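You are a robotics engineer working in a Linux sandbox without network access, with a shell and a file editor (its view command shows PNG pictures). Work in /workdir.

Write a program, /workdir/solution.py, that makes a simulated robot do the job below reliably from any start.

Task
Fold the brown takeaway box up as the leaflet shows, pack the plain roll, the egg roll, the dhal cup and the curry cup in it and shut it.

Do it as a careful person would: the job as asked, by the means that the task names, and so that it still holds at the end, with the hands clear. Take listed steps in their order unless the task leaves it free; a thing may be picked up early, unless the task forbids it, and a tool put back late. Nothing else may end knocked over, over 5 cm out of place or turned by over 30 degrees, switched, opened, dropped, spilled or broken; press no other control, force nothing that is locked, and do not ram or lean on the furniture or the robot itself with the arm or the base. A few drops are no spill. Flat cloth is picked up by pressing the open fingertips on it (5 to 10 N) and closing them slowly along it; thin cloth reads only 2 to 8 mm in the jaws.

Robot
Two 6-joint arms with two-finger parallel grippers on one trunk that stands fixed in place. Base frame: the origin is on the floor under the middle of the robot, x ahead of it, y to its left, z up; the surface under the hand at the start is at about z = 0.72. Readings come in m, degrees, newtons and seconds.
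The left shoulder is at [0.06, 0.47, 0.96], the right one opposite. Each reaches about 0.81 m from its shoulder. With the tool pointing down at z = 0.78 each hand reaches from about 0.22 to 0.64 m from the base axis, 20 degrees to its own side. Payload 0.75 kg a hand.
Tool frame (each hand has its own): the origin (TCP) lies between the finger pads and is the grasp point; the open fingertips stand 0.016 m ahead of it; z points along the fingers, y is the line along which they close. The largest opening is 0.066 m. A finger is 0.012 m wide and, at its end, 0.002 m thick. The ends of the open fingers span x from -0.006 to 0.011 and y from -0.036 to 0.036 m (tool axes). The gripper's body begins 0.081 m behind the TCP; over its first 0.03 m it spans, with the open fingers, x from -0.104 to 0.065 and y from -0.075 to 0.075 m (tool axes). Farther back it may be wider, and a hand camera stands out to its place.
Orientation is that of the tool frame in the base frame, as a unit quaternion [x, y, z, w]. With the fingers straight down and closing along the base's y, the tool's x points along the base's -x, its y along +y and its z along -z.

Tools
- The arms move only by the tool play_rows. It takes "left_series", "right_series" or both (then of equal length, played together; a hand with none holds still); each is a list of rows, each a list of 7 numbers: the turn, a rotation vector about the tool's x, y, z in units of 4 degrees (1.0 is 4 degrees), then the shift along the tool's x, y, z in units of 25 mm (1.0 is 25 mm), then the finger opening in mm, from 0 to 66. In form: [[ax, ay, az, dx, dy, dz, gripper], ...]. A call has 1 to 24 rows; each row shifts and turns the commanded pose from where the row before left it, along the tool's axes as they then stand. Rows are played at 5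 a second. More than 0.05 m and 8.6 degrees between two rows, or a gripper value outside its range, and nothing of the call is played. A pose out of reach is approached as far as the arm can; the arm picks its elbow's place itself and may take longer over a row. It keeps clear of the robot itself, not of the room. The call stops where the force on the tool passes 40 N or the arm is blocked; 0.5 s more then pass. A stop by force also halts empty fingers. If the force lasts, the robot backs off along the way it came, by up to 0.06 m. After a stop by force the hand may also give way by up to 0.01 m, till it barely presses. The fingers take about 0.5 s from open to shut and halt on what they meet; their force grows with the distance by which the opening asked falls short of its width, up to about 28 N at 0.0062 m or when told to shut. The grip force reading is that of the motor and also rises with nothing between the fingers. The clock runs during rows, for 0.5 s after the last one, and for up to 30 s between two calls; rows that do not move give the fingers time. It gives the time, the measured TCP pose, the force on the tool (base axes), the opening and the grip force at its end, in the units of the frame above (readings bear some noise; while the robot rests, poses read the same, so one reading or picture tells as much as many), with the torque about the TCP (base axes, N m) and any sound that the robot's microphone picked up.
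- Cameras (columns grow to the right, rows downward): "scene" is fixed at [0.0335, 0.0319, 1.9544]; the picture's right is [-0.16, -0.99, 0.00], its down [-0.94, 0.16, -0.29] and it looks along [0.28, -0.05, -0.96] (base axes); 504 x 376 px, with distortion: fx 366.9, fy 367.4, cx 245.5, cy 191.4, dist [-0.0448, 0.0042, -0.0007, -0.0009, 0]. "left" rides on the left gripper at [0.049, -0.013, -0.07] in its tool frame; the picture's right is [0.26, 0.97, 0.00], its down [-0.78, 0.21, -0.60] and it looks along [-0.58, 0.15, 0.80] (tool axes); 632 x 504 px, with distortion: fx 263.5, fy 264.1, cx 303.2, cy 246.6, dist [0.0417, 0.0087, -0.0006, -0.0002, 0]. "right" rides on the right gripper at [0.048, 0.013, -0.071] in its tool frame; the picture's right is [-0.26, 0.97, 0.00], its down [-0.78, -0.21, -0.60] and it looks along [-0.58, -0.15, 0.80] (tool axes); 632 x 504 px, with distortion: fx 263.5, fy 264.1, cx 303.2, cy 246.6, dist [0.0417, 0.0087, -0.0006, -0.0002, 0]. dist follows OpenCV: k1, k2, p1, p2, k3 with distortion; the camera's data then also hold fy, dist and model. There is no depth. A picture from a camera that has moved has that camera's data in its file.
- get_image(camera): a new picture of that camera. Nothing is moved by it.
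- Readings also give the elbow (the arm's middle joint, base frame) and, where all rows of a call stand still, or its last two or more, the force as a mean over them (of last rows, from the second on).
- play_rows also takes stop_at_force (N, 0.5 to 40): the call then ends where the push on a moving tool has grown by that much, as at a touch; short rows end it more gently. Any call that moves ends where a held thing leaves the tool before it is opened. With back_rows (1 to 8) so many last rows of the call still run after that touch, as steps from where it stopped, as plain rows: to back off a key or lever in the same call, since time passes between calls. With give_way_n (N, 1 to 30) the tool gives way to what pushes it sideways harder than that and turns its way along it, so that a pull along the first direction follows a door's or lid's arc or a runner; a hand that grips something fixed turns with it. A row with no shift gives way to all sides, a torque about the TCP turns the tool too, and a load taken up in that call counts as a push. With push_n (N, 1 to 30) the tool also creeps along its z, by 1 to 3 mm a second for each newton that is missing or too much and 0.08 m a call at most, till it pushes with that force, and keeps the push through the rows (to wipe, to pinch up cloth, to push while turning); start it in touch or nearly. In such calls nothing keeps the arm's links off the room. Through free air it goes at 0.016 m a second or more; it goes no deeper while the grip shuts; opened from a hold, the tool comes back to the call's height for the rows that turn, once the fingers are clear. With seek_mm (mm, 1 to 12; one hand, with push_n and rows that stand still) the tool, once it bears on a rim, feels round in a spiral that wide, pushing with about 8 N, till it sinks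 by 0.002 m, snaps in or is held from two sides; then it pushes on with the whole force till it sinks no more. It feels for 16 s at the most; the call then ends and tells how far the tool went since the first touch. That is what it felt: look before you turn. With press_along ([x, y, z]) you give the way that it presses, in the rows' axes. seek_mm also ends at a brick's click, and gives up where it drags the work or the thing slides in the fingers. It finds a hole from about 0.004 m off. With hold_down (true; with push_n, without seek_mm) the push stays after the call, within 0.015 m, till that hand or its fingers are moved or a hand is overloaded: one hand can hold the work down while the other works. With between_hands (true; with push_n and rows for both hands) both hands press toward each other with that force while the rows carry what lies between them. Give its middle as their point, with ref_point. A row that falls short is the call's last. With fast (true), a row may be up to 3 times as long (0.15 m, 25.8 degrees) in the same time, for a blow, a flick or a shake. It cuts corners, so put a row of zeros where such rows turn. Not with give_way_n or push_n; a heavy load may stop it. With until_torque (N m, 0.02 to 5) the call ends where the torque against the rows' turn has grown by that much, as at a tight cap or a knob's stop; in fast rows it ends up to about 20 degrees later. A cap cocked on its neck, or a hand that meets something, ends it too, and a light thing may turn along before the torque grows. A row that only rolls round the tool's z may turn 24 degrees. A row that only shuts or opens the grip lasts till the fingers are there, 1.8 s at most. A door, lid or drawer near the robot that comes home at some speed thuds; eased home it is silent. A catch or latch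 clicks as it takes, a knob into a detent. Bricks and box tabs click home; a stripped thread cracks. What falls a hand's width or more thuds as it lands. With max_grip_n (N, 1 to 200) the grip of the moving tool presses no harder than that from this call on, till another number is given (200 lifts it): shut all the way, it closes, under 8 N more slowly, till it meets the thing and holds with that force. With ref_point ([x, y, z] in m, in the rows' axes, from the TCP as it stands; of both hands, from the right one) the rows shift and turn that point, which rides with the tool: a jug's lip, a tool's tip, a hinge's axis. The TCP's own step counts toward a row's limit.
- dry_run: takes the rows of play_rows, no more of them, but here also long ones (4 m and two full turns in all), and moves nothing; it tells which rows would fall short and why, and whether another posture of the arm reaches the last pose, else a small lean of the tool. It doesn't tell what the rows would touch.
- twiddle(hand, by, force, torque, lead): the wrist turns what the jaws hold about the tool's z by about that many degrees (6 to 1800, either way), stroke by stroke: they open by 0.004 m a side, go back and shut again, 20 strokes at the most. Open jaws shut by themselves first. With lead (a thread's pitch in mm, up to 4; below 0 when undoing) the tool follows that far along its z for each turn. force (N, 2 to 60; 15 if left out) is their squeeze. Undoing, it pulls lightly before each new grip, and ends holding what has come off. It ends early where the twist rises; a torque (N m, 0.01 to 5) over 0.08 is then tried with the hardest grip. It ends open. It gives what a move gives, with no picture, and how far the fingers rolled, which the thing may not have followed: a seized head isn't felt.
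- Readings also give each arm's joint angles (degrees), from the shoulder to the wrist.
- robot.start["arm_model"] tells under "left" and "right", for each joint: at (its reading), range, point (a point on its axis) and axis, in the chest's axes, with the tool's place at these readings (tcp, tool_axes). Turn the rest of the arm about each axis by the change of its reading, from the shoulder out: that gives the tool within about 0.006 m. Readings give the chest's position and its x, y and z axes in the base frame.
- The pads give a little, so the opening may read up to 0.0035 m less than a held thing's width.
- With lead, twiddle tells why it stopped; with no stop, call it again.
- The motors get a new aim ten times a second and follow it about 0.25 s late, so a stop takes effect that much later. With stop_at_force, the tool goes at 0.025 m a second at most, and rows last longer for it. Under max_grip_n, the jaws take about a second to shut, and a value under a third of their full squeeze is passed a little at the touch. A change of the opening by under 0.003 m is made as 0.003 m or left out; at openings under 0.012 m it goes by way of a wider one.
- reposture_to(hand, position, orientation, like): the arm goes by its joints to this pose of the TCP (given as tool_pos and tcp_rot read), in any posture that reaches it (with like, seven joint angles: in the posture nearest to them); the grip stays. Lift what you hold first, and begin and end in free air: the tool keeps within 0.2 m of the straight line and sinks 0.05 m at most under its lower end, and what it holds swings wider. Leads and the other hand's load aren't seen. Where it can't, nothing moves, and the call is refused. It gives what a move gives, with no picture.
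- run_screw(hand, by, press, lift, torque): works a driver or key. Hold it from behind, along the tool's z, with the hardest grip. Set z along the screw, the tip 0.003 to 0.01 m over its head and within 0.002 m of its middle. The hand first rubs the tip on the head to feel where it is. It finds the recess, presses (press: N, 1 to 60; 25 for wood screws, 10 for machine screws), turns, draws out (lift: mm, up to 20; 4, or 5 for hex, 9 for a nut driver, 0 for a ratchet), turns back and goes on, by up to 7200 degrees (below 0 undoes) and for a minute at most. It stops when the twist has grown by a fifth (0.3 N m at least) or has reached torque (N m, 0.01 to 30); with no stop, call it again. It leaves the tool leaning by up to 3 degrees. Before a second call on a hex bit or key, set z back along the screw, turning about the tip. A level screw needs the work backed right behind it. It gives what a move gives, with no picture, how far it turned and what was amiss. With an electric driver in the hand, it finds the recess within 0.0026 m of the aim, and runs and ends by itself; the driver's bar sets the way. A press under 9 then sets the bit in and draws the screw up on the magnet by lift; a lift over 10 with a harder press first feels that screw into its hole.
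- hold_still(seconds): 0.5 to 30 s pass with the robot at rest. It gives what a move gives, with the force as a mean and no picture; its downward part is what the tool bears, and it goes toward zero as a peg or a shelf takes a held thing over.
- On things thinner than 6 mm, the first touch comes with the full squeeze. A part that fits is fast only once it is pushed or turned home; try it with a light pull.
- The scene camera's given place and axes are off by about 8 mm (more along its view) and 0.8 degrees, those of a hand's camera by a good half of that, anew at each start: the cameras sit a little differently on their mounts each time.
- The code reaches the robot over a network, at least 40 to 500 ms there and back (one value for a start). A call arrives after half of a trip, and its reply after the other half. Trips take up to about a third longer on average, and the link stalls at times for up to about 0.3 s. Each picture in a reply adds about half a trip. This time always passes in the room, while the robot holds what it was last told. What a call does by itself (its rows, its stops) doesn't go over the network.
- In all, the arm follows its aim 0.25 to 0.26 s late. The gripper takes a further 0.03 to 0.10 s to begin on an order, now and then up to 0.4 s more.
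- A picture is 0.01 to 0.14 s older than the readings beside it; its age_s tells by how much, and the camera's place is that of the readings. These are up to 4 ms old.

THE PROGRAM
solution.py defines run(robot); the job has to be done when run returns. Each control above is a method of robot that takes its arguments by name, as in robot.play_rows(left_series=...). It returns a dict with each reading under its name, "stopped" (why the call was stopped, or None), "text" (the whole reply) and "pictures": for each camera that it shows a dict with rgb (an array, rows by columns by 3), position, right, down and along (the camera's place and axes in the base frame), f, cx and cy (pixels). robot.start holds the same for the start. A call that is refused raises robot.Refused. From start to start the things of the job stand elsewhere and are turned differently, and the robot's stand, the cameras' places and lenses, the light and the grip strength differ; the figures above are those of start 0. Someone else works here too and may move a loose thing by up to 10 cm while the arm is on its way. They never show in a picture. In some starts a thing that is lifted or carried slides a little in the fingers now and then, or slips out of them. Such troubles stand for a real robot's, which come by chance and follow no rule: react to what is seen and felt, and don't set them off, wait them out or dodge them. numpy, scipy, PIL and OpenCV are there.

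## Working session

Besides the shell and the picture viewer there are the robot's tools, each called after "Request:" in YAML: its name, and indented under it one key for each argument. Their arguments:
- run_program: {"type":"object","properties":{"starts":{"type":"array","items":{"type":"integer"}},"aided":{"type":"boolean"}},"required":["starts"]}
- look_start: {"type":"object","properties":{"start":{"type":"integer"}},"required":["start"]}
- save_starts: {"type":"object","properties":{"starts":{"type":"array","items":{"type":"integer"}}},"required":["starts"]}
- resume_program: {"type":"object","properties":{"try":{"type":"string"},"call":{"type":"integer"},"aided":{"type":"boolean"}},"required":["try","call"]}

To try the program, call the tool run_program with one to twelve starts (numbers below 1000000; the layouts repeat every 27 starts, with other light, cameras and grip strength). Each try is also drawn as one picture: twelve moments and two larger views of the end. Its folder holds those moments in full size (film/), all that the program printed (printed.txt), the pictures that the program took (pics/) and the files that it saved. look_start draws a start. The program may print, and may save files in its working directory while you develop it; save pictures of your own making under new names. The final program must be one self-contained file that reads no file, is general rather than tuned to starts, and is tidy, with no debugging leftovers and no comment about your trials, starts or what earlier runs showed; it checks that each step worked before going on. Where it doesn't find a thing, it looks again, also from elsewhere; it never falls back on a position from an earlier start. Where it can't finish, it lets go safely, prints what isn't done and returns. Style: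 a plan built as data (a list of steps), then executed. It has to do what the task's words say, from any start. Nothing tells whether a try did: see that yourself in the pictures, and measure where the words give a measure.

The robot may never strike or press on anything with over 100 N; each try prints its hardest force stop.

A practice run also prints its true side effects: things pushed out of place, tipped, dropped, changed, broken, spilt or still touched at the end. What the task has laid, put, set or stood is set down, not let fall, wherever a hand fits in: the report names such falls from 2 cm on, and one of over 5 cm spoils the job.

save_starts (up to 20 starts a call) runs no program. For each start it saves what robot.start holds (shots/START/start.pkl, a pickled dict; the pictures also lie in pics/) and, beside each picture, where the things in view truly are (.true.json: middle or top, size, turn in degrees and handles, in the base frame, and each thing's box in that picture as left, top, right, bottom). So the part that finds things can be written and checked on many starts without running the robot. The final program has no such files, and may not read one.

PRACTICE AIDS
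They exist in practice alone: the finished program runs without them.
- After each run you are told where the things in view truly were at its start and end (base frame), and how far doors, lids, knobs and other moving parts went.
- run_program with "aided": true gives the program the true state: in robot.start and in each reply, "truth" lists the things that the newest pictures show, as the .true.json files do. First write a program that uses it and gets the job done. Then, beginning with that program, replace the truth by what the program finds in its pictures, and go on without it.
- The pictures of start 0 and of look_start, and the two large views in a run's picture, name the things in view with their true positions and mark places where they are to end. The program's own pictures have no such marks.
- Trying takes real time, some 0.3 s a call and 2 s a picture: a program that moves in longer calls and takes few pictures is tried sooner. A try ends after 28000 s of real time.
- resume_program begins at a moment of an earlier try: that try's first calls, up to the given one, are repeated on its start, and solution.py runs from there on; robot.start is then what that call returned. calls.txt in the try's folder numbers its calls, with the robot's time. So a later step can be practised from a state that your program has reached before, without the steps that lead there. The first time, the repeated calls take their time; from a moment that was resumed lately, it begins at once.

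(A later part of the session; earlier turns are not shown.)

Request:
run_program:
  starts: [17,0,13,2,5,10,21,25]
  aided: true

```text
start 17: the program ran to its end; ended at 1149 s after 505 calls; force stops 0; side effects: none; picture: runs/076_start17/film.png
truly, at the start (base frame, m): brown takeaway box middle [0.417, 0.207, 0.721], turned -3.0 degrees; plain roll middle [0.489, -0.044, 0.733], turned -88.0 degrees; brown takeaway box inside top [0.417, 0.209, 0.723], turned -3.0 degrees; egg roll middle [0.553, -0.154, 0.733], turned -91.0 degrees; dhal cup middle [0.33, -0.102, 0.734], turned 67.0 degrees; curry cup middle [0.422, -0.109, 0.734], turned -92.0 degrees; brown takeaway box front wall middle [0.413, 0.099, 0.721], turned to -0.0 degrees (shut 90.0, open 0.0); brown takeaway box wall top middle [0.411, 0.069, 0.721], turned to -0.0 degrees (shut 90.0, open 0.0); brown takeaway box left side middle [0.294, 0.213, 0.721], turned to -0.0 degrees (shut 90.0, open 0.0); brown takeaway box left front ear middle [0.29, 0.105, 0.721], turned to -0.0 degrees (shut 90.0, open 0.0); brown takeaway box inner wall middle [0.41, 0.04, 0.721], turned to -0.0 degrees (shut 90.0, open 0.0); brown takeaway box back wall middle [0.422, 0.316, 0.721], turned to -0.0 degrees (shut 90.0, open 0.0); brown takeaway box right side middle [0.54, 0.202, 0.721], turned to 0.0 degrees (shut 90.0, open 0.0); brown takeaway box right front ear middle [0.536, 0.095, 0.721], turned to -0.0 degrees (shut 90.0, open 0.0); brown takeaway box left back ear middle [0.299, 0.32, 0.721], turned to 0.0 degrees (shut 90.0, open 0.0); brown takeaway box right back ear middle [0.545, 0.31, 0.721], turned to 0.0 degrees (shut 90.0, open 0.0)
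truly, at the end (base frame, m): brown takeaway box middle [0.416, 0.221, 0.721], turned 1.0 degrees; plain roll middle [0.466, 0.227, 0.736], turned 1.0 degrees; brown takeaway box inside top [0.416, 0.222, 0.723], turned 1.0 degrees; egg roll middle [0.553, -0.154, 0.733], turned -91.0 degrees; dhal cup middle [0.33, -0.102, 0.734], turned 67.0 degrees; curry cup middle [0.422, -0.109, 0.734], turned -92.0 degrees; brown takeaway box right side middle [0.513, 0.222, 0.748], turned to 88.7 degrees (shut 90.0, open 0.0); brown takeaway box wall top middle [0.417, 0.142, 0.775], turned to 82.2 degrees (shut 90.0, open 0.0); brown takeaway box right front ear middle [0.485, 0.143, 0.749], turned to 89.7 degrees (shut 90.0, open 0.0); brown takeaway box right back ear middle [0.482, 0.3, 0.749], turned to 90.1 degrees (shut 90.0, open 0.0); brown takeaway box inner wall middle [0.417, 0.146, 0.749], turned to 96.9 degrees (shut 90.0, open 0.0); brown takeaway box front wall middle [0.417, 0.139, 0.748], turned to 89.5 degrees (shut 90.0, open 0.0); brown takeaway box back wall middle [0.414, 0.324, 0.736], turned to 34.1 degrees (shut 90.0, open 0.0); brown takeaway box left back ear middle [0.347, 0.299, 0.749], turned to 86.5 degrees (shut 90.0, open 0.0); brown takeaway box left side middle [0.319, 0.219, 0.748], turned to 89.0 degrees (shut 90.0, open 0.0); brown takeaway box right lid wing middle [0.503, 0.403, 0.812], turned to 94.5 degrees (shut 90.0, open 0.0)
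truly, parts that move: brown takeaway box front wall turns from 90 (shut) to 0 (open) degrees: -0 at the start, -0.1 to 90.5 on the way, 89.5 at the end; brown takeaway box wall top turns from 90 (shut) to 0 (open) degrees: -0 at the start, -0 to 97.6 on the way, 82.2 at the end; brown takeaway box left side turns from 90 (shut) to 0 (open) degrees: -0 at the start, -0 to 140.9 on the way, 89 at the end; brown takeaway box left front ear turns from 90 (shut) to 0 (open) degrees: -0 at the start, -13 to 148.7 on the way, 89.6 at the end; brown takeaway box inner wall turns from 90 (shut) to 0 (open) degrees: -0 at the start, -0 to 108.7 on the way, 96.9 at the end; brown takeaway box back wall turns from 90 (shut) to 0 (open) degrees: -0 at the start, -1.9 to 82.7 on the way, 34.1 at the end; brown takeaway box right side turns from 90 (shut) to 0 (open) degrees: 0 at the start, 0 to 146.6 on the way, 88.7 at the end; brown takeaway box right front ear turns from 90 (shut) to 0 (open) degrees: -0 at the start, -27.9 to 146 on the way, 89.7 at the end

start 0: the program ran to its end; ended at 1171 s after 468 calls; force stops 0; side effects: none; picture: runs/076_start0/film.png
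truly, at the start (base frame, m): brown takeaway box middle [0.371, 0.312, 0.721], turned 9.0 degrees; plain roll middle [0.619, 0.075, 0.733], turned 6.0 degrees; brown takeaway box inside top [0.371, 0.314, 0.723], turned 9.0 degrees; egg roll middle [0.47, -0.033, 0.733], turned -77.0 degrees; dhal cup middle [0.456, 0.054, 0.734], turned -112.0 degrees; curry cup middle [0.315, 0.034, 0.734], turned -126.0 degrees; brown takeaway box back wall middle [0.354, 0.419, 0.721], turned to -0.0 degrees (shut 90.0, open 0.0); brown takeaway box right back ear middle [0.476, 0.438, 0.721], turned to 0.0 degrees (shut 90.0, open 0.0); brown takeaway box right side middle [0.493, 0.332, 0.721], turned to 0.0 degrees (shut 90.0, open 0.0); brown takeaway box left back ear middle [0.233, 0.399, 0.721], turned to 0.0 degrees (shut 90.0, open 0.0); brown takeaway box left side middle [0.25, 0.293, 0.721], turned to -0.0 degrees (shut 90.0, open 0.0); brown takeaway box lid middle [0.338, 0.521, 0.721], turned to -0.0 degrees (shut 90.0, open 0.0); brown takeaway box front wall middle [0.388, 0.205, 0.721], turned to -0.0 degrees (shut 90.0, open 0.0); brown takeaway box right lid wing middle [0.448, 0.542, 0.721], turned to 0.0 degrees (shut 90.0, open 0.0); brown takeaway box wall top middle [0.393, 0.176, 0.721], turned to -0.0 degrees (shut 90.0, open 0.0); brown takeaway box right front ear middle [0.51, 0.226, 0.721], turned to -0.0 degrees (shut 90.0, open 0.0)
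truly, at the end (base frame, m): brown takeaway box middle [0.419, 0.272, 0.722], turned 11.0 degrees; plain roll middle [0.619, 0.075, 0.733], turned 6.0 degrees; brown takeaway box inside top [0.419, 0.273, 0.723], turned 11.0 degrees; egg roll middle [0.47, -0.033, 0.733], turned -77.0 degrees; dhal cup middle [0.456, 0.054, 0.734], turned -112.0 degrees; curry cup middle [0.315, 0.034, 0.734], turned -126.0 degrees; brown takeaway box left lid wing middle [0.269, 0.462, 0.722], turned to 0.3 degrees (shut 90.0, open 0.0); brown takeaway box lid middle [0.38, 0.479, 0.721], turned to 0.0 degrees (shut 90.0, open 0.0); brown takeaway box lid flap middle [0.362, 0.576, 0.722], turned to 0.1 degrees (shut 90.0, open 0.0); brown takeaway box left back ear middle [0.338, 0.338, 0.749], turned to 85.9 degrees (shut 90.0, open 0.0); brown takeaway box back wall middle [0.399, 0.378, 0.722], turned to -0.0 degrees (shut 90.0, open 0.0); brown takeaway box right lid wing middle [0.468, 0.5, 0.742], turned to 94.2 degrees (shut 90.0, open 0.0); brown takeaway box left side middle [0.324, 0.254, 0.748], turned to 88.8 degrees (shut 90.0, open 0.0); brown takeaway box right back ear middle [0.471, 0.363, 0.749], turned to 87.2 degrees (shut 90.0, open 0.0); yellow day tag middle [0.202, 0.743, 0.748], turned -90.0 degrees; peg holder middle [0.202, 0.785, 0.729], turned -90.0 degrees
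truly, parts that move: brown takeaway box back wall turns from 90 (shut) to 0 (open) degrees: -0 at the start, -2 to 0.3 on the way, -0 at the end; brown takeaway box right back ear turns from 90 (shut) to 0 (open) degrees: 0 at the start, -10.3 to 147.9 on the way, 87.2 at the end; brown takeaway box right side turns from 90 (shut) to 0 (open) degrees: 0 at the start, 0 to 139.6 on the way, 88.8 at the end; brown takeaway box left back ear turns from 90 (shut) to 0 (open) degrees: 0 at the start, -8.4 to 145.4 on the way, 85.9 at the end; brown takeaway box left side turns from 90 (shut) to 0 (open) degrees: -0 at the start, -0 to 138.7 on the way, 88.8 at the end; brown takeaway box lid turns from 90 (shut) to 0 (open) degrees: -0 at the start, -0.9 to 0.1 on the way, 0 at the end; brown takeaway box front wall turns from 90 (shut) to 0 (open) degrees: -0 at the start, -0 to 90.6 on the way, 89.5 at the end; brown takeaway box right lid wing turns from 90 (shut) to 0 (open) degrees: 0 at the start, 0 to 160 on the way, 94.2 at the end

start 13: the program ran to its end; ended at 1143 s after 489 calls; force stops 0; side effects: none; picture: runs/076_start13/film.png
truly, at the start (base frame, m): brown takeaway box middle [0.49, 0.261, 0.721], turned -5.0 degrees; plain roll middle [0.568, 0.015, 0.733], turned -95.0 degrees; brown takeaway box inside top [0.49, 0.262, 0.723], turned -5.0 degrees; egg roll middle [0.619, -0.104, 0.733], turned -90.0 degrees; dhal cup middle [0.407, 0.043, 0.734], turned 21.0 degrees; curry cup middle [0.463, -0.063, 0.734], turned 141.0 degrees; brown takeaway box inner wall middle [0.475, 0.094, 0.721], turned to -0.0 degrees (shut 90.0, open 0.0); brown takeaway box left side middle [0.367, 0.272, 0.721], turned to 0.0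 degrees (shut 90.0, open 0.0); brown takeaway box wall top middle [0.477, 0.123, 0.721], turned to -0.0 degrees (shut 90.0, open 0.0); brown takeaway box left front ear middle [0.358, 0.164, 0.721], turned to -0.0 degrees (shut 90.0, open 0.0); brown takeaway box left back ear middle [0.377, 0.379, 0.721], turned to 0.0 degrees (shut 90.0, open 0.0); folded orange t-shirt middle [0.569, -0.322, 0.749], turned -89.0 degrees; brown takeaway box front wall middle [0.48, 0.153, 0.721], turned to -0.0 degrees (shut 90.0, open 0.0); folded orange t-shirt middle [0.576, -0.319, 0.729], turned -91.0 degrees; brown takeaway box back wall middle [0.499, 0.369, 0.721], turned to -0.0 degrees (shut 90.0, open 0.0); brown takeaway box right front ear middle [0.603, 0.143, 0.721], turned to -0.0 degrees (shut 90.0, open 0.0)
truly, at the end (base frame, m): brown takeaway box middle [0.467, 0.276, 0.721], turned -1.0 degrees; plain roll middle [0.516, 0.28, 0.736], turned -1.0 degrees; brown takeaway box inside top [0.467, 0.278, 0.723], turned -1.0 degrees; egg roll middle [0.619, -0.104, 0.733], turned -90.0 degrees; dhal cup middle [0.415, -0.025, 0.734], turned 21.0 degrees; curry cup middle [0.463, -0.063, 0.734], turned 141.0 degrees; brown takeaway box wall top middle [0.466, 0.198, 0.775], turned to 76.3 degrees (shut 90.0, open 0.0); brown takeaway box right side middle [0.564, 0.275, 0.748], turned to 88.5 degrees (shut 90.0, open 0.0); brown takeaway box inner wall middle [0.466, 0.201, 0.75], turned to 102.7 degrees (shut 90.0, open 0.0); brown takeaway box right front ear middle [0.534, 0.197, 0.749], turned to 89.6 degrees (shut 90.0, open 0.0); brown takeaway box front wall middle [0.466, 0.194, 0.748], turned to 89.6 degrees (shut 90.0, open 0.0); brown takeaway box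 right back ear middle [0.535, 0.357, 0.749], turned to 84.2 degrees (shut 90.0, open 0.0); brown takeaway box back wall middle [0.468, 0.379, 0.738], turned to 37.4 degrees (shut 90.0, open 0.0); brown takeaway box left side middle [0.37, 0.277, 0.748], turned to 88.9 degrees (shut 90.0, open 0.0); brown takeaway box left back ear middle [0.4, 0.357, 0.749], turned to 86.3 degrees (shut 90.0, open 0.0); brown takeaway box right lid wing middle [0.559, 0.436, 0.828], turned to 94.6 degrees (shut 90.0, open 0.0)
truly, parts that move: brown takeaway box inner wall turns from 90 (shut) to 0 (open) degrees: -0 at the start, -0 to 108.6 on the way, 102.7 at the end; brown takeaway box left side turns from 90 (shut) to 0 (open) degrees: 0 at the start, 0 to 142.7 on the way, 88.9 at the end; brown takeaway box wall top turns from 90 (shut) to 0 (open) degrees: -0 at the start, -0 to 97.6 on the way, 76.3 at the end; brown takeaway box left front ear turns from 90 (shut) to 0 (open) degrees: -0 at the start, -18 to 151.1 on the way, 89.6 at the end; brown takeaway box left back ear turns from 90 (shut) to 0 (open) degrees: 0 at the start, -18 to 146.8 on the way, 86.3 at the end; brown takeaway box front wall turns from 90 (shut) to 0 (open) degrees: -0 at the start, -0 to 90.6 on the way, 89.6 at the end; brown takeaway box back wall turns from 90 (shut) to 0 (open) degrees: -0 at the start, -1.9 to 87.5 on the way, 37.4 at the end; brown takeaway box right front ear turns from 90 (shut) to 0 (open) degrees: -0 at the start, -7.2 to 144.2 on the way, 89.6 at the end

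start 2: the program ran to its end; ended at 1126 s after 455 calls; force stops 0; side effects: none; picture: runs/076_start2/film.png
truly, at the start (base frame, m): brown takeaway box middle [0.425, 0.295, 0.721], turned -15.0 degrees; plain roll middle [0.527, 0.008, 0.733], turned -86.0 degrees; brown takeaway box inside top [0.425, 0.296, 0.723], turned -15.0 degrees; egg roll middle [0.525, -0.091, 0.733], turned -77.0 degrees; dhal cup middle [0.389, -0.042, 0.734], turned -53.0 degrees; curry cup middle [0.303, -0.014, 0.734], turned 124.0 degrees; brown takeaway box front wall middle [0.397, 0.19, 0.721], turned to -0.0 degrees (shut 90.0, open 0.0); brown takeaway box left front ear middle [0.278, 0.222, 0.721], turned to -0.0 degrees (shut 90.0, open 0.0); brown takeaway box wall top middle [0.389, 0.161, 0.721], turned to -0.0 degrees (shut 90.0, open 0.0); brown takeaway box left side middle [0.306, 0.326, 0.721], turned to 0.0 degrees (shut 90.0, open 0.0); brown takeaway box inner wall middle [0.382, 0.133, 0.721], turned to -0.0 degrees (shut 90.0, open 0.0); brown takeaway box right front ear middle [0.516, 0.159, 0.721], turned to -0.0 degrees (shut 90.0, open 0.0); folded orange t-shirt middle [0.469, -0.322, 0.749], turned -89.0 degrees; brown takeaway box back wall middle [0.453, 0.399, 0.721], turned to -0.0 degrees (shut 90.0, open 0.0); brown takeaway box right side middle [0.544, 0.263, 0.721], turned to 0.0 degrees (shut 90.0, open 0.0); brown takeaway box left back ear middle [0.334, 0.43, 0.721], turned to 0.0 degrees (shut 90.0, open 0.0)
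truly, at the end (base frame, m): brown takeaway box middle [0.412, 0.249, 0.721], turned 0.0 degrees; plain roll middle [0.527, 0.008, 0.733], turned -86.0 degrees; brown takeaway box inside top [0.412, 0.251, 0.723], turned 0.0 degrees; egg roll middle [0.525, -0.091, 0.733], turned -77.0 degrees; dhal cup middle [0.389, -0.042, 0.734], turned -53.0 degrees; curry cup middle [0.303, -0.014, 0.734], turned 124.0 degrees; brown takeaway box lid flap middle [0.412, 0.473, 0.887], turned to 53.0 degrees (shut 90.0, open 0.0); brown takeaway box left lid wing middle [0.323, 0.413, 0.826], turned to 96.4 degrees (shut 90.0, open 0.0); brown takeaway box lid middle [0.412, 0.426, 0.809], turned to 10.8 degrees (shut 90.0, open 0.0); brown takeaway box right lid wing middle [0.503, 0.413, 0.826], turned to 94.4 degrees (shut 90.0, open 0.0); yellow day tag middle [0.202, 0.693, 0.748], turned -90.0 degrees; blue tub lid middle [0.394, 0.714, 0.736], turned -1.0 degrees; peg holder middle [0.202, 0.735, 0.729], turned -90.0 degrees; brown takeaway box left back ear middle [0.344, 0.33, 0.749], turned to 86.4 degrees (shut 90.0, open 0.0); brown takeaway box back wall middle [0.412, 0.352, 0.737], turned to 36.5 degrees (shut 90.0, open 0.0); brown takeaway box right back ear middle [0.48, 0.331, 0.749], turned to 84.0 degrees (shut 90.0, open 0.0)
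truly, parts that move: brown takeaway box front wall turns from 90 (shut) to 0 (open) degrees: -0 at the start, -0 to 90.6 on the way, 89.7 at the end; brown takeaway box left front ear turns from 90 (shut) to 0 (open) degrees: -0 at the start, -16.5 to 151.6 on the way, 89.6 at the end; brown takeaway box wall top turns from 90 (shut) to 0 (open) degrees: -0 at the start, -0 to 98 on the way, 74.1 at the end; brown takeaway box left side turns from 90 (shut) to 0 (open) degrees: 0 at the start, 0 to 142.2 on the way, 88.8 at the end; brown takeaway box inner wall turns from 90 (shut) to 0 (open) degrees: -0 at the start, -0 to 108.2 on the way, 104.8 at the end; brown takeaway box right front ear turns from 90 (shut) to 0 (open) degrees: -0 at the start, -7.2 to 144.6 on the way, 89.6 at the end; brown takeaway box back wall turns from 90 (shut) to 0 (open) degrees: -0 at the start, -1.9 to 86.3 on the way, 36.5 at the end; brown takeaway box right side turns from 90 (shut) to 0 (open) degrees: 0 at the start, 0 to 138.1 on the way, 88.5 at the end

start 5: the program ran to its end; ended at 1224 s after 484 calls; force stops 1, the hardest at 45 N; side effects: none; picture: runs/076_start5/film.png
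truly, at the start (base frame, m): brown takeaway box middle [0.526, 0.331, 0.721], turned -7.0 degrees; plain roll middle [0.381, 0.043, 0.733], turned 172.0 degrees; brown takeaway box inside top [0.526, 0.332, 0.723], turned -7.0 degrees; egg roll middle [0.604, 0.055, 0.733], turned -106.0 degrees; dhal cup middle [0.467, 0.05, 0.734], turned -167.0 degrees; curry cup middle [0.51, -0.032, 0.734], turned 65.0 degrees; brown takeaway box left side middle [0.404, 0.345, 0.721], turned to 0.0 degrees (shut 90.0, open 0.0); brown takeaway box left back ear middle [0.417, 0.452, 0.721], turned to 0.0 degrees (shut 90.0, open 0.0); brown takeaway box back wall middle [0.539, 0.438, 0.721], turned to -0.0 degrees (shut 90.0, open 0.0); brown takeaway box left front ear middle [0.391, 0.238, 0.721], turned to -0.0 degrees (shut 90.0, open 0.0); brown takeaway box front wall middle [0.514, 0.223, 0.721], turned to -0.0 degrees (shut 90.0, open 0.0); brown takeaway box wall top middle [0.51, 0.194, 0.721], turned to -0.0 degrees (shut 90.0, open 0.0); brown takeaway box left lid wing middle [0.44, 0.557, 0.721], turned to 0.0 degrees (shut 90.0, open 0.0); brown takeaway box lid middle [0.551, 0.541, 0.721], turned to 0.0 degrees (shut 90.0, open 0.0); brown takeaway box right side middle [0.649, 0.316, 0.721], turned to 0.0 degrees (shut 90.0, open 0.0); brown takeaway box inner wall middle [0.507, 0.164, 0.721], turned to -0.0 degrees (shut 90.0, open 0.0)
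truly, at the end (base frame, m): brown takeaway box middle [0.41, 0.315, 0.721], turned 0.0 degrees; plain roll middle [0.46, 0.323, 0.736], turned -179.0 degrees; brown takeaway box inside top [0.41, 0.316, 0.723], turned 0.0 degrees; egg roll middle [0.604, 0.055, 0.733], turned -106.0 degrees; dhal cup middle [0.467, 0.05, 0.734], turned -167.0 degrees; curry cup middle [0.51, -0.032, 0.734], turned 65.0 degrees; brown takeaway box lid flap middle [0.409, 0.542, 0.885], turned to 51.9 degrees (shut 90.0, open 0.0); brown takeaway box left lid wing middle [0.319, 0.479, 0.825], turned to 95.9 degrees (shut 90.0, open 0.0); brown takeaway box lid middle [0.409, 0.492, 0.808], turned to 8.6 degrees (shut 90.0, open 0.0); brown takeaway box right lid wing middle [0.499, 0.48, 0.825], turned to 95.1 degrees (shut 90.0, open 0.0); brown takeaway box left back ear middle [0.342, 0.395, 0.749], turned to 84.8 degrees (shut 90.0, open 0.0); brown takeaway box back wall middle [0.41, 0.417, 0.738], turned to 37.1 degrees (shut 90.0, open 0.0); brown takeaway box right back ear middle [0.478, 0.396, 0.749], turned to 84.2 degrees (shut 90.0, open 0.0); peg holder middle [0.252, 0.785, 0.729], turned -90.0 degrees; blue tub lid middle [0.445, 0.77, 0.736], turned 2.0 degrees; brown takeaway box left side middle [0.313, 0.314, 0.748], turned to 88.9 degrees (shut 90.0, open 0.0)
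truly, parts that move: brown takeaway box left side turns from 90 (shut) to 0 (open) degrees: 0 at the start, 0 to 140.4 on the way, 88.9 at the end; brown takeaway box left back ear turns from 90 (shut) to 0 (open) degrees: 0 at the start, -14.2 to 143.9 on the way, 84.8 at the end; brown takeaway box back wall turns from 90 (shut) to 0 (open) degrees: -0 at the start, -2 to 87.9 on the way, 37.1 at the end; brown takeaway box left front ear turns from 90 (shut) to 0 (open) degrees: -0 at the start, -14 to 149.5 on the way, 89.6 at the end; brown takeaway box front wall turns from 90 (shut) to 0 (open) degrees: -0 at the start, -0 to 90.6 on the way, 89.6 at the end; brown takeaway box wall top turns from 90 (shut) to 0 (open) degrees: -0 at the start, -0 to 98.1 on the way, 79.2 at the end; brown takeaway box left lid wing turns from 90 (shut) to 0 (open) degrees: 0 at the start, 0 to 162.4 on the way, 95.9 at the end; brown takeaway box lid turns from 90 (shut) to 0 (open) degrees: 0 at the start, -0.8 to 8.6 on the way, 8.6 at the end

start 10: the program ran to its end; ended at 603 s after 265 calls; force stops 2, the hardest at 52 N; side effects: order box left back ear is still touched; picture: runs/076_start10/film.png
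truly, at the start (base frame, m): brown takeaway box middle [0.478, 0.179, 0.721], turned -1.0 degrees; plain roll middle [0.592, -0.109, 0.733], turned -108.0 degrees; brown takeaway box inside top [0.478, 0.181, 0.723], turned -1.0 degrees; egg roll middle [0.435, -0.123, 0.733], turned -167.0 degrees; dhal cup middle [0.343, -0.017, 0.734], turned 160.0 degrees; curry cup middle [0.347, -0.115, 0.734], turned 23.0 degrees; brown takeaway box left side middle [0.355, 0.182, 0.721], turned to 0.0 degrees (shut 90.0, open 0.0); brown takeaway box left front ear middle [0.353, 0.074, 0.721], turned to -0.0 degrees (shut 90.0, open 0.0); brown takeaway box inner wall middle [0.475, 0.012, 0.721], turned to -0.0 degrees (shut 90.0, open 0.0); folded orange t-shirt middle [0.519, -0.372, 0.749], turned -89.0 degrees; brown takeaway box wall top middle [0.475, 0.041, 0.721], turned to -0.0 degrees (shut 90.0, open 0.0); folded orange t-shirt middle [0.526, -0.369, 0.729], turned -91.0 degrees; brown takeaway box left back ear middle [0.357, 0.289, 0.721], turned to 0.0 degrees (shut 90.0, open 0.0); brown takeaway box front wall middle [0.476, 0.071, 0.721], turned to -0.0 degrees (shut 90.0, open 0.0); brown takeaway box back wall middle [0.48, 0.288, 0.721], turned to -0.0 degrees (shut 90.0, open 0.0); brown takeaway box left lid wing middle [0.37, 0.396, 0.721], turned to 0.0 degrees (shut 90.0, open 0.0)
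truly, at the end (base frame, m): brown takeaway box middle [0.437, 0.228, 0.722], turned -1.0 degrees; plain roll middle [0.592, -0.109, 0.733], turned -108.0 degrees; brown takeaway box inside top [0.437, 0.229, 0.723], turned -1.0 degrees; egg roll middle [0.435, -0.123, 0.733], turned -167.0 degrees; dhal cup middle [0.343, -0.017, 0.734], turned 160.0 degrees; curry cup middle [0.347, -0.115, 0.734], turned 23.0 degrees; brown takeaway box left back ear middle [0.372, 0.31, 0.747], turned to 83.5 degrees (shut 90.0, open 0.0); brown takeaway box left side middle [0.342, 0.229, 0.748], turned to 92.0 degrees (shut 90.0, open 0.0); brown takeaway box back wall middle [0.439, 0.336, 0.721], turned to 0.0 degrees (shut 90.0, open 0.0); brown takeaway box right back ear middle [0.511, 0.31, 0.752], turned to 79.4 degrees (shut 90.0, open 0.0); brown takeaway box left front ear middle [0.37, 0.148, 0.747], turned to 85.1 degrees (shut 90.0, open 0.0); brown takeaway box left lid wing middle [0.328, 0.444, 0.722], turned to 0.0 degrees (shut 90.0, open 0.0); brown takeaway box lid middle [0.441, 0.439, 0.722], turned to 0.0 degrees (shut 90.0, open 0.0); brown takeaway box right side middle [0.538, 0.226, 0.748], turned to 81.1 degrees (shut 90.0, open 0.0); brown takeaway box front wall middle [0.436, 0.12, 0.722], turned to -0.0 degrees (shut 90.0, open 0.0); brown takeaway box right front ear middle [0.508, 0.146, 0.752], turned to 85.8 degrees (shut 90.0, open 0.0)
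truly, parts that move: brown takeaway box left side turns from 90 (shut) to 0 (open) degrees: 0 at the start, 0 to 143 on the way, 92 at the end; brown takeaway box left front ear turns from 90 (shut) to 0 (open) degrees: -0 at the start, -19.4 to 145.2 on the way, 85.1 at the end; brown takeaway box inner wall turns from 90 (shut) to 0 (open) degrees: -0 at the start, -0 to -0 on the way, 0 at the end; brown takeaway box wall top turns from 90 (shut) to 0 (open) degrees: -0 at the start, -0 to 1.3 on the way, 0.8 at the end; brown takeaway box left back ear turns from 90 (shut) to 0 (open) degrees: 0 at the start, -19.4 to 146.1 on the way, 83.5 at the end; brown takeaway box front wall turns from 90 (shut) to 0 (open) degrees: -0 at the start, -0 to 0.3 on the way, -0 at the end; brown takeaway box back wall turns from 90 (shut) to 0 (open) degrees: -0 at the start, -0.2 to 0.1 on the way, 0 at the end; brown takeaway box left lid wing turns from 90 (shut) to 0 (open) degrees: 0 at the start, 0 to 0 on the way, 0 at the end

start 21: the program ran to its end; ended at 1166 s after 478 calls; force stops 1, the hardest at 42 N; side effects: plain roll was dropped, not set down; plain roll was let fall 7 cm into its place; picture: runs/076_start21/film.png
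truly, at the start (base frame, m): brown takeaway box middle [0.401, 0.282, 0.721], turned -1.0 degrees; plain roll middle [0.555, 0.045, 0.733], turned 78.0 degrees; brown takeaway box inside top [0.401, 0.284, 0.723], turned -1.0 degrees; egg roll middle [0.574, -0.026, 0.733], turned -89.0 degrees; dhal cup middle [0.281, 0.044, 0.734], turned 83.0 degrees; curry cup middle [0.39, -0.028, 0.734], turned 170.0 degrees; brown takeaway box right back ear middle [0.526, 0.388, 0.721], turned to 0.0 degrees (shut 90.0, open 0.0); brown takeaway box right side middle [0.524, 0.28, 0.721], turned to 0.0 degrees (shut 90.0, open 0.0); brown takeaway box back wall middle [0.403, 0.39, 0.721], turned to -0.0 degrees (shut 90.0, open 0.0); brown takeaway box inner wall middle [0.399, 0.115, 0.721], turned to -0.0 degrees (shut 90.0, open 0.0); brown takeaway box right lid wing middle [0.517, 0.495, 0.721], turned to 0.0 degrees (shut 90.0, open 0.0); brown takeaway box right front ear middle [0.523, 0.173, 0.721], turned to -0.0 degrees (shut 90.0, open 0.0); brown takeaway box wall top middle [0.399, 0.144, 0.721], turned to -0.0 degrees (shut 90.0, open 0.0); brown takeaway box lid middle [0.404, 0.493, 0.721], turned to 0.0 degrees (shut 90.0, open 0.0); brown takeaway box front wall middle [0.4, 0.174, 0.721], turned to -0.0 degrees (shut 90.0, open 0.0); brown takeaway box left back ear middle [0.28, 0.391, 0.721], turned to 0.0 degrees (shut 90.0, open 0.0)
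truly, at the end (base frame, m): brown takeaway box middle [0.42, 0.288, 0.721], turned -1.0 degrees; plain roll middle [0.476, 0.292, 0.736], turned 179.0 degrees; brown takeaway box inside top [0.42, 0.29, 0.723], turned -1.0 degrees; egg roll middle [0.574, -0.026, 0.733], turned -89.0 degrees; dhal cup middle [0.281, 0.044, 0.734], turned 83.0 degrees; curry cup middle [0.39, -0.028, 0.734], turned 170.0 degrees; brown takeaway box lid flap middle [0.424, 0.529, 0.872], turned to 52.7 degrees (shut 90.0, open 0.0); brown takeaway box left lid wing middle [0.332, 0.463, 0.818], turned to 92.8 degrees (shut 90.0, open 0.0); brown takeaway box lid middle [0.423, 0.472, 0.8], turned to 7.0 degrees (shut 90.0, open 0.0); brown takeaway box right lid wing middle [0.512, 0.461, 0.818], turned to 96.8 degrees (shut 90.0, open 0.0); brown takeaway box left back ear middle [0.354, 0.368, 0.749], turned to 87.9 degrees (shut 90.0, open 0.0); brown takeaway box back wall middle [0.422, 0.392, 0.736], turned to 33.4 degrees (shut 90.0, open 0.0); blue tub lid middle [0.395, 0.761, 0.736], turned 0.0 degrees; brown takeaway box right back ear middle [0.489, 0.369, 0.749], turned to 83.8 degrees (shut 90.0, open 0.0); peg holder middle [0.202, 0.785, 0.729], turned -90.0 degrees; brown takeaway box left side middle [0.323, 0.29, 0.748], turned to 88.9 degrees (shut 90.0, open 0.0)
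truly, parts that move: brown takeaway box right back ear turns from 90 (shut) to 0 (open) degrees: 0 at the start, -13 to 135.5 on the way, 83.8 at the end; brown takeaway box right side turns from 90 (shut) to 0 (open) degrees: 0 at the start, 0 to 140.9 on the way, 88.8 at the end; brown takeaway box back wall turns from 90 (shut) to 0 (open) degrees: -0 at the start, -1.9 to 82.6 on the way, 33.4 at the end; brown takeaway box inner wall turns from 90 (shut) to 0 (open) degrees: -0 at the start, -0 to 108.5 on the way, 99.8 at the end; brown takeaway box right lid wing turns from 90 (shut) to 0 (open) degrees: 0 at the start, 0 to 162.3 on the way, 96.8 at the end; brown takeaway box right front ear turns from 90 (shut) to 0 (open) degrees: -0 at the start, -13 to 145.9 on the way, 89.6 at the end; brown takeaway box wall top turns from 90 (shut) to 0 (open) degrees: -0 at the start, -0 to 98.3 on the way, 79.3 at the end; brown takeaway box lid turns from 90 (shut) to 0 (open) degrees: 0 at the start, -0.7 to 7.4 on the way, 7 at the end

start 25: the program ran to its end; ended at 1280 s after 510 calls; force stops 0; side effects: none; picture: runs/076_start25/film.png
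truly, at the start (base frame, m): brown takeaway box middle [0.463, 0.152, 0.721], turned 15.0 degrees; plain roll middle [0.565, -0.051, 0.733], turned -90.0 degrees; brown takeaway box inside top [0.462, 0.154, 0.723], turned 15.0 degrees; egg roll middle [0.476, -0.16, 0.733], turned -92.0 degrees; dhal cup middle [0.364, -0.063, 0.734], turned 105.0 degrees; curry cup middle [0.35, -0.146, 0.734], turned -71.0 degrees; brown takeaway box left side middle [0.344, 0.121, 0.721], turned to 0.0 degrees (shut 90.0, open 0.0); brown takeaway box left back ear middle [0.316, 0.224, 0.721], turned to 0.0 degrees (shut 90.0, open 0.0); brown takeaway box back wall middle [0.435, 0.257, 0.721], turned to -0.0 degrees (shut 90.0, open 0.0); brown takeaway box left front ear middle [0.372, 0.017, 0.721], turned to -0.0 degrees (shut 90.0, open 0.0); brown takeaway box left lid wing middle [0.299, 0.331, 0.721], turned to 0.0 degrees (shut 90.0, open 0.0); brown takeaway box front wall middle [0.491, 0.048, 0.721], turned to -0.0 degrees (shut 90.0, open 0.0); brown takeaway box lid middle [0.408, 0.357, 0.721], turned to 0.0 degrees (shut 90.0, open 0.0); brown takeaway box wall top middle [0.499, 0.019, 0.721], turned to -0.0 degrees (shut 90.0, open 0.0); brown takeaway box right side middle [0.582, 0.184, 0.721], turned to 0.0 degrees (shut 90.0, open 0.0); brown takeaway box right back ear middle [0.554, 0.288, 0.721], turned to 0.0 degrees (shut 90.0, open 0.0)
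truly, at the end (base frame, m): brown takeaway box middle [0.423, 0.201, 0.721], turned -1.0 degrees; plain roll middle [0.471, 0.2, 0.736], turned -1.0 degrees; brown takeaway box inside top [0.423, 0.203, 0.723], turned -1.0 degrees; egg roll middle [0.476, -0.16, 0.733], turned -92.0 degrees; dhal cup middle [0.364, -0.063, 0.734], turned 105.0 degrees; curry cup middle [0.35, -0.146, 0.734], turned -71.0 degrees; brown takeaway box lid flap middle [0.428, 0.451, 0.863], turned to 52.6 degrees (shut 90.0, open 0.0); brown takeaway box left lid wing middle [0.337, 0.381, 0.815], turned to 96.1 degrees (shut 90.0, open 0.0); yellow day tag middle [0.252, 0.643, 0.748], turned -90.0 degrees; brown takeaway box lid middle [0.427, 0.388, 0.797], turned to -0.4 degrees (shut 90.0, open 0.0); peg holder middle [0.252, 0.685, 0.729], turned -90.0 degrees; blue tub lid middle [0.446, 0.694, 0.736], turned 0.0 degrees; brown takeaway box right lid wing middle [0.517, 0.377, 0.815], turned to 94.5 degrees (shut 90.0, open 0.0); folded orange t-shirt middle [0.519, -0.372, 0.749], turned -89.0 degrees; folded orange t-shirt middle [0.526, -0.369, 0.729], turned -91.0 degrees; brown takeaway box left back ear middle [0.357, 0.283, 0.749], turned to 85.6 degrees (shut 90.0, open 0.0)
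truly, parts that move: brown takeaway box left side turns from 90 (shut) to 0 (open) degrees: 0 at the start, 0 to 139.9 on the way, 89 at the end; brown takeaway box left back ear turns from 90 (shut) to 0 (open) degrees: 0 at the start, -10.9 to 145.3 on the way, 85.6 at the end; brown takeaway box back wall turns from 90 (shut) to 0 (open) degrees: -0 at the start, -2 to 84.9 on the way, 35.8 at the end; brown takeaway box left front ear turns from 90 (shut) to 0 (open) degrees: -0 at the start, -11 to 148.4 on the way, 89.6 at the end; brown takeaway box left lid wing turns from 90 (shut) to 0 (open) degrees: 0 at the start, 0 to 164.4 on the way, 96.1 at the end; brown takeaway box front wall turns from 90 (shut) to 0 (open) degrees: -0 at the start, -0 to 90.6 on the way, 89.5 at the end; brown takeaway box lid turns from 90 (shut) to 0 (open) degrees: 0 at the start, -0.7 to 0.1 on the way, -0.4 at the end; brown takeaway box wall top turns from 90 (shut) to 0 (open) degrees: -0 at the start, -0 to 98.3 on the way, 82.5 at the end
```

```bash
cd /workdir; python3 sm.py 76 | cut -c1-420
```

```text
076_start0 0@0 1@29 2@77 3@84 4@84 5@134 6@134 [#145 l BAD] [#145 l BAD] 7@167 8@197 9@228 10@258 11@265 12@284 13@291 [#307 r BAD] 14@351 15@359 16@431 [#435 left hand out of reach, approached as far as the arm can: row 4 (row ] [#440 left hand out of reach, approached as far as the arm can: row 1 (row ] [#445 left hand out of reach, approached as far as the arm can: row 1 (row ] [#448 left hand out of reach, approa
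   fold the left lid wing up: a move was stopped: out of reach, approached as far as the arm can: row 2 (row 2: the arm would meet the robot's body; short by 0.003 m and 5.0 degrees) 16@457 [#460 left hand out of reach, approached as far as the arm can: row 5 (row ] [#465 left hand out of reach, approached as far as the arm can: row 3 (row ] [#468 left hand out of reach, approached as far as the arm can: row 2 (row ]
   !! Stopped: a move was stopped: out of reach, approached as far as the arm can: row 2 (row 2: the arm would meet the robot's body; short by 0.008 m and 3.0 degrees) 
   end (after #468, 1765s) RS=89 LS=89 RFE=90 LFE=90 RBE=87 LBE=86 FW=90 WT=82 IW=97 BW=-0 lid=0 RLW=94 LLW=0 LF=0
076_start2 0@0 1@29 2@77 3@84 4@84 5@126 6@126 [#137 l BAD] 7@158 [#168 l BAD] 8@188 9@208 10@238 11@245 12@254 13@261 14@307 15@315 16@356 17@397 18@423 19@431 20@443 21@448 
   pack the plain roll: no hand reaches the plain roll 21@455 
   !! Trouble: no hand reaches the plain roll 
   end (after #455, 1667s) RS=88 LS=89 RFE=90 LFE=90 RBE=84 LBE=86 FW=90 WT=74 IW=105 BW=36 lid=11 RLW=94 LLW=96 LF=53
076_start5 0@0 1@26 [#63 stopped in row 1 (left hand): the force on the tool passed its limit ] 2@67 3@74 4@115 5@115 6@123 7@155 [#165 l BAD] [#165 l BAD] 8@187 9@207 10@237 11@237 12@256 13@263 14@311 15@319 16@375 17@416 18@442 19@450 20@462 21@464 
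   pack the plain roll: the plain roll is not where it was 21@484 
   !! Trouble: no hand reaches the plain roll 
   end (after #484, 1774s) RS=88 LS=89 RFE=90 LFE=90 RBE=84 LBE=85 FW=90 WT=79 IW=100 BW=37 lid=9 RLW=95 LLW=96 LF=52
076_start10 0@0 1@25 2@65 3@72 4@122 5@122 6@130 7@162 [#172 l BAD] 8@192 [#212 l BAD] [#212 l BAD] 9@214 [#244 l BAD] [#244 l BAD] 10@246 11@253 [#256 stopped in row 6 (left hand): the force on the tool passed its limit ] 
   fold the front wall up: a move was stopped: stopped in row 6 (left hand): the force on the tool passed its limit at 52 N (the readings are from after the stop); the commanded pose is now the measured  11@262 [#265 stopped in row 5 (left hand): the force on the tool passed its limit ] 
   !! Stopped: a move was stopped: stopped in row 5 (left hand): the force on the tool passed its limit at 45 N (the readings are from after the stop); the commanded pose is now the measured o 
   end (after #265, 915s) RS=81 LS=92 RFE=86 LFE=85 RBE=79 LBE=84 FW=-0 WT=1 IW=0 BW=0 lid=0 RLW=0 LLW=0 LF=-0
076_start13 0@0 1@29 2@70 3@77 4@118 5@118 6@126 7@158 [#168 l BAD] 8@188 9@208 10@238 11@245 12@256 13@263 14@313 15@321 16@361 17@402 18@428 19@436 20@448 21@453 
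   pack the plain roll: the plain roll is not where it was put 21@487 
   !! Trouble: the plain roll has moved 
   end (after #489, 1743s) RS=88 LS=89 RFE=90 LFE=90 RBE=84 LBE=86 FW=90 WT=76 IW=103 BW=37 lid=12 RLW=95 LLW=96 LF=52
076_start17 0@0 1@25 2@74 3@81 4@81 5@123 6@123 7@155 [#165 l BAD] 8@185 9@216 10@247 11@254 12@263 13@270 14@331 15@331 16@379 17@427 18@453 19@461 20@473 21@475 
   pack the plain roll: a move was stopped: stopped in row 1 (right hand): the held thing left the tool; the commanded pose is now the measured one 21@492 [#501 l BAD] 
   !! Trouble: the plain roll is not where it was put 
   end (after #505, 1700s) RS=89 LS=89 RFE=90 LFE=90 RBE=90 LBE=86 FW=90 WT=82 IW=97 BW=34 lid=-0 RLW=94 LLW=96 LF=53
076_start21 0@0 1@26 2@66 3@73 4@73 5@115 6@115 [#126 l BAD] [#126 l BAD] 7@148 [#158 l BAD] [#158 l BAD] 8@180 9@200 10@230 11@237 12@248 13@255 14@300 15@308 16@355 [#369 stopped in row 2 (left hand): the force on the tool passed its limit ] 17@403 18@429 19@437 20@449 21@451 [#472 l BAD] [#472 l BAD] 
   pack the plain roll: the box does not show as it should 21@478 
   !! Trouble: no hand reaches the plain roll 
   end (after #478, 1716s) RS=89 LS=89 RFE=90 LFE=90 RBE=84 LBE=88 FW=90 WT=79 IW=100 BW=33 lid=7 RLW=97 LLW=93 LF=53
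076_start25 0@0 1@25 2@66 3@74 4@116 5@116 6@124 [#135 l BAD] 7@156 [#166 l BAD] 8@186 9@220 10@250 11@257 12@276 13@283 [#337 l BAD] [#337 l BAD] 14@341 15@341 16@381 17@429 18@455 19@463 20@475 21@477 
   pack the plain roll: the plain roll is not where it was put 21@510 
   !! Trouble: no hand reaches the plain roll 
   end (after #510, 1836s) RS=89 LS=89 RFE=90 LFE=90 RBE=90 LBE=86 FW=90 WT=82 IW=97 BW=36 lid=-0 RLW=94 LLW=96 LF=53
```

```bash
cd /workdir; for s in 17 13 2; do echo "--- $s"; python3 sm.py 76/$s s20-21 | cut -c1-170; done
```

```text
--- 17
== 20 look for the food (after #473, 1623s)
#474 travel<park l -91,362,257 e0,-2,0 F5,1,1 w65.5/0 |
#475 FOOD plain roll m0.14 at 492,-51,91 err 3,-7,-1
#475 FOOD egg roll m0.21 at 555,-160,87 err 2,-6,-2
#475 FOOD dhal cup m0.14 at 333,-107,0 err 3,-5,-0
#475 FOOD curry cup m0.24 at 424,-114,0 err 2,-5,-0
== 21 pack the plain roll (after #475, 1631s)
#476 travel<pick_up r 124,-526,203 e-2,5,-5 F-8,-3,-1 w66.0/0 |
#477 travel<pick_up r 72,-261,73 e1,4,2 F1,2,3 w66.0/0 |
#478 FOOD plain roll m0.13 at 490,-47,91 err 1,-3,-1
#479 pick_up r 78,-264,35 e2,0,1 F1,1,2 w58.0/0 |
#480 pick_up r 72,-262,8 e-1,2,0 F-8,-10,2 w58.0/0 |
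#481 pick_up r 71,-261,6 e-2,3,-1 F-6,-7,1 w36.1/5 | PR=488,-40,734,-88
#482 pick_up r 69,-262,72 e-5,1,-4 F2,3,-4 w38.4/2 | PR=486,-41,798,-88,1
#483 travel r -5,-194,71 e-1,1,-1 F8,11,-4 w38.4/3 | PR=411,28,797,-59
#484 put_down r 5,-199,46 e1,-1,1 F1,3,3 w38.0/0 | PR=421,22,733,-60
#485 put_down r -4,-198,33 e0,0,0 F-4,-7,1 w9.7/0 | >> row 1 (right hand): the held thing left the tool
pack the plain roll: a move was stopped: row 1 (right hand): the held thing left the tool
#486 let_go<recover l -93,362,257 e-2,-2,-1 F1,1,1 w65.5/0 |
#487 let_go<recover r -4,-198,31 e0,-1,-1 F2,2,-2 w12.0/0 |
#488 let_go<recover r -14,-202,91 e-3,0,-1 F8,12,-1 w12.0/0 |
#489 travel<park r 88,-579,238 e-2,-3,-1 F8,2,1 w66.0/0 |
#490 travel<park r -92,-796,254 e-1,1,-1 F4,-1,1 w66.0/0 |
#491 LOOK s m0.98 at 418,214,0 err 6,-7,-0.7 RLW=99(94)
#492 FOOD plain roll m0.13 at 425,17,120 err 4,-5,0
#492 FOOD egg roll m0.21 at 555,-160,87 err 2,-6,-2
#492 FOOD dhal cup m0.14 at 332,-106,0 err 2,-4,-0
#492 FOOD curry cup m0.25 at 424,-114,0 err 2,-5,-0
== 21 pack the plain roll (after #492, 1668s)
#493 travel<pick_up l 37,-151,138 e-5,-5,-3 F-8,9,-1 w65.5/0 |
#494 travel<pick_up l 1,-201,72 e-1,-1,0 F1,-1,2 w65.5/0 |
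#495 FOOD plain roll m0.13 at 423,15,119 err 2,-7,-2
#496 pick_up l 7,-197,34 e1,0,0 F1,-1,2 w57.5/0 |
#497 pick_up l 2,-200,6 e-2,-1,-1 F-6,7,3 w57.5/0 |
#498 pick_up l 2,-199,5 e-1,-1,-3 F-6,8,2 w36.8/4 |
#499 pick_up l 0,-200,70 e-3,-1,-5 F1,-1,-5 w36.8/4 | PR=420,22,798,-61
#500 travel l 50,0,76 e-1,0,-1 F7,-6,-3 w36.8/4 | PR=462,223,803,2,1
#501 LOOK l m0.00 BAD at 418,214,0 err 6,-7,-0.7 RS=93(89) RFE=86(90) WT=37(82) IW=105(97) RLW=99(94)
#501 LOOK l m0.71 at 419,214,0 err 7,-7,-0.8 RS=93(89) RFE=86(90) WT=37(82) IW=104(97) RLW=99(94)
#502 put_down l 52,1,45 e0,0,0 F0,-1,2 w36.8/5 | PR=468,226,774,1
#503 put_down l 49,3,9 e-3,1,0 F-5,2,2 w36.8/4 | PR=464,228,738,1,1
#504 put_down l 50,2,78 e-2,0,0 F0,1,-4 w66.0/0 | box=416,221,1 PR=466,227,736,1
#505 FOOD plain roll m0.36 at 468,215,-0 err 2,-12,-1
#505 FOOD plain roll m0.58 at 452,210,20 err -14,-17,18
!! <run_path>.Trouble: the plain roll is not where it was put
== end (after #505, 1700s) RS=89 LS=89 RFE=90 LFE=90 RBE=90 LBE=86 FW=90 WT=82 IW=97 BW=34 lid=-0 RLW=94 LLW=96 LF=53

--- 13
== 20 look for the food (after #448, 1640s)
#449 travel<park l -142,300,256 e-1,1,0 F5,1,1 w65.7/0 |
#450 FOOD plain roll m0.12 at 571,22,86 err 3,7,0
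#450 FOOD egg roll m0.21 at 623,-95,89 err 4,9,-1
#450 FOOD dhal cup m0.22 at 418,-20,0 err 3,5,-0
#450 FOOD curry cup m0.37 at 466,-55,0 err 3,8,0
#451 travel<seek_food r -56,-410,236 e-1,1,0 F-7,-8,-2 w65.8/0 |
#452 FOOD curry cup m0.12 at 465,-57,0 err 2,6,0
#453 travel<park r -134,-860,256 e1,1,0 F5,-1,1 w65.8/0 |
== 21 pack the plain roll (after #453, 1653s)
#454 travel<pick_up l 120,-210,133 e-8,-11,-3 F-8,8,0 w65.7/0 |
#455 travel<pick_up l 96,-273,75 e-5,-6,0 F2,-2,3 w65.7/0 |
#456 FOOD plain roll m0.18 at 580,22,85 err 12,7,0
#457 pick_up l 117,-257,34 e1,1,0 F-7,8,4 w57.8/0 |
#458 pick_up l 113,-264,10 e-2,-3,1 F-8,7,5 w57.8/0 |
#459 pick_up l 114,-266,10 e-1,-5,1 F1,0,2 w38.9/3 | PR=568,11,733,-96,1
#460 pick_up l 110,-263,71 e-5,-2,-7 F4,-4,-5 w38.9/3 | PR=564,14,793,-96,1
#461 travel l 42,-187,78 e0,-1,0 F6,-6,-5 w38.9/3 | PR=497,91,801,-91,2
#462 put_down l 43,-181,45 e0,0,0 F-3,2,2 w38.9/3 | PR=498,96,769,-90,2
#463 put_down l 45,-182,10 e2,1,1 F-4,4,3 w38.9/3 | PR=499,96,734,-90,2
#464 put_down l 44,-183,81 e2,0,3 F5,-5,-3 w65.8/0 | PR=499,95,733,-90
#465 FOOD plain roll m0.23 at 511,101,92 err 12,6,2
#466 travel<pick_up l 63,-167,118 e-1,-1,0 F-8,6,0 w65.8/0 |
#467 travel<pick_up l 43,-183,77 e0,-1,1 F1,-1,2 w65.8/0 |
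#468 FOOD plain roll m0.11 at 502,100,89 err 3,5,-1
#469 pick_up l 34,-183,33 e0,0,0 F2,-1,2 w58.9/0 |
#470 pick_up l 33,-182,5 e-1,0,-1 F-9,7,2 w58.9/0 |
#471 pick_up l 36,-184,5 e2,-2,-1 F4,-4,3 w35.5/5 | PR=501,93,733,-91
#472 pick_up l 31,-180,68 e-3,2,-6 F0,0,-4 w35.4/6 | PR=497,96,797,-91,1
#473 travel l 52,1,77 e0,0,0 F9,-4,-4 w35.4/6 | PR=518,280,805,0,1
#474 LOOK l m1.00 at 469,282,-0 err 4,6,0.8 RBE=80(84) WT=41(76) BW=41(37) RLW=90(95)
#475 put_down l 52,1,44 e0,0,0 F1,0,0 w35.4/6 | PR=518,279,773,-1,1
#476 put_down l 49,2,8 e-3,0,-1 F-8,3,3 w35.4/5 | PR=515,280,737,-1,1
#477 put_down l 51,1,79 e-1,-1,1 F0,0,-4 w66.0/0 | box=467,276,-1
#478 FOOD plain roll m0.46 at 556,245,95 err 40,-35,-84
#478 FOOD plain roll m0.48 at 567,246,1 err 51,-34,2
pack the plain roll: the plain roll is not where it was put
#479 let_go<recover l 52,1,80 e0,0,2 F-1,0,-3 w66.0/0 |
#480 let_go<recover l 50,2,138 e-1,0,0 F0,0,-4 w66.0/0 |
#481 let_go<recover r -136,-860,256 e-1,0,0 F1,-1,0 w65.8/0 |
#482 travel<park l -141,300,260 e-1,2,0 F5,3,0 w66.0/0 |
#483 LOOK s m0.98 at 468,280,0 err 1,4,1.2 RBE=80(84) BW=46(37) lid=1(12) RLW=99(95)
#484 FOOD plain roll m0.30 at 517,285,-0 err 1,5,1
#484 FOOD plain roll m0.43 at 507,281,7 err -9,1,8
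#484 FOOD egg roll m0.21 at 623,-95,89 err 4,9,-1
#484 FOOD dhal cup m0.22 at 418,-20,0 err 3,5,-0
#484 FOOD curry cup m0.38 at 466,-55,0 err 3,8,0
#485 travel<seek_food r -55,-411,237 e0,0,0 F-7,-8,-3 w65.8/0 |
#486 FOOD curry cup m0.12 at 464,-57,0 err 1,6,0
#487 travel<park r -142,-857,256 e0,1,0 F6,-1,2 w65.8/0 |
== 21 pack the plain roll (after #487, 1737s)
#488 travel<pick_up l 36,-4,78 e-1,-1,0 F1,0,1 w66.0/0 |
#489 FOOD plain roll m0.36 at 442,281,1 err -74,1,2
#489 FOOD plain roll m0.32 at 425,275,23 err -91,-5,24
!! <run_path>.Trouble: the plain roll has moved
== end (after #489, 1743s) RS=88 LS=89 RFE=90 LFE=90 RBE=84 LBE=86 FW=90 WT=76 IW=103 BW=37 lid=12 RLW=95 LLW=96 LF=52

--- 2
== 20 look for the food (after #443, 1637s)
#444 travel<park l -86,323,259 e0,0,0 F6,1,1 w65.5/0 |
#445 FOOD plain roll m0.22 at 717,261,158 err 190,253,64
#445 FOOD egg roll m0.30 at 521,-77,103 err -4,14,-0
#445 FOOD dhal cup m0.33 at 389,-46,0 err 0,-4,0
#445 FOOD curry cup m0.46 at 459,408,0 err 156,422,0
#446 travel<seek_food r -7,-379,235 e-1,1,0 F-8,-7,-3 w65.8/0 |
#447 FOOD curry cup m0.10 at 308,-12,0 err 5,2,0
#448 travel<park r -87,-835,259 e1,0,0 F5,-1,2 w65.8/0 |
== 21 pack the plain roll (after #448, 1650s)
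pack the plain roll: no hand reaches the plain roll
#449 let_go<recover l -87,323,259 e-1,0,0 F3,1,1 w65.5/0 |
#450 let_go<recover r -87,-836,259 e1,0,0 F4,-2,1 w65.8/0 |
#451 LOOK s m0.59 at 411,254,0 err -1,5,0.4 RBE=78(84) BW=46(36) lid=-0(11)
#452 FOOD plain roll m0.22 at 717,261,158 err 190,253,64
#452 FOOD egg roll m0.30 at 521,-77,103 err -4,14,-0
#452 FOOD dhal cup m0.33 at 389,-46,0 err 0,-4,0
#452 FOOD curry cup m0.44 at 326,370,0 err 23,384,0
#453 travel<seek_food r -2,-378,237 e0,0,0 F-7,-7,-2 w65.8/0 |
#454 FOOD curry cup m0.10 at 308,-13,0 err 5,1,0
#455 travel<park r -88,-832,262 e0,0,1 F4,-2,2 w65.8/0 |
== 21 pack the plain roll (after #455, 1667s)
!! <run_path>.Trouble: no hand reaches the plain roll
== end (after #455, 1667s) RS=88 LS=89 RFE=90 LFE=90 RBE=84 LBE=86 FW=90 WT=74 IW=105 BW=36 lid=11 RLW=94 LLW=96 LF=53
```

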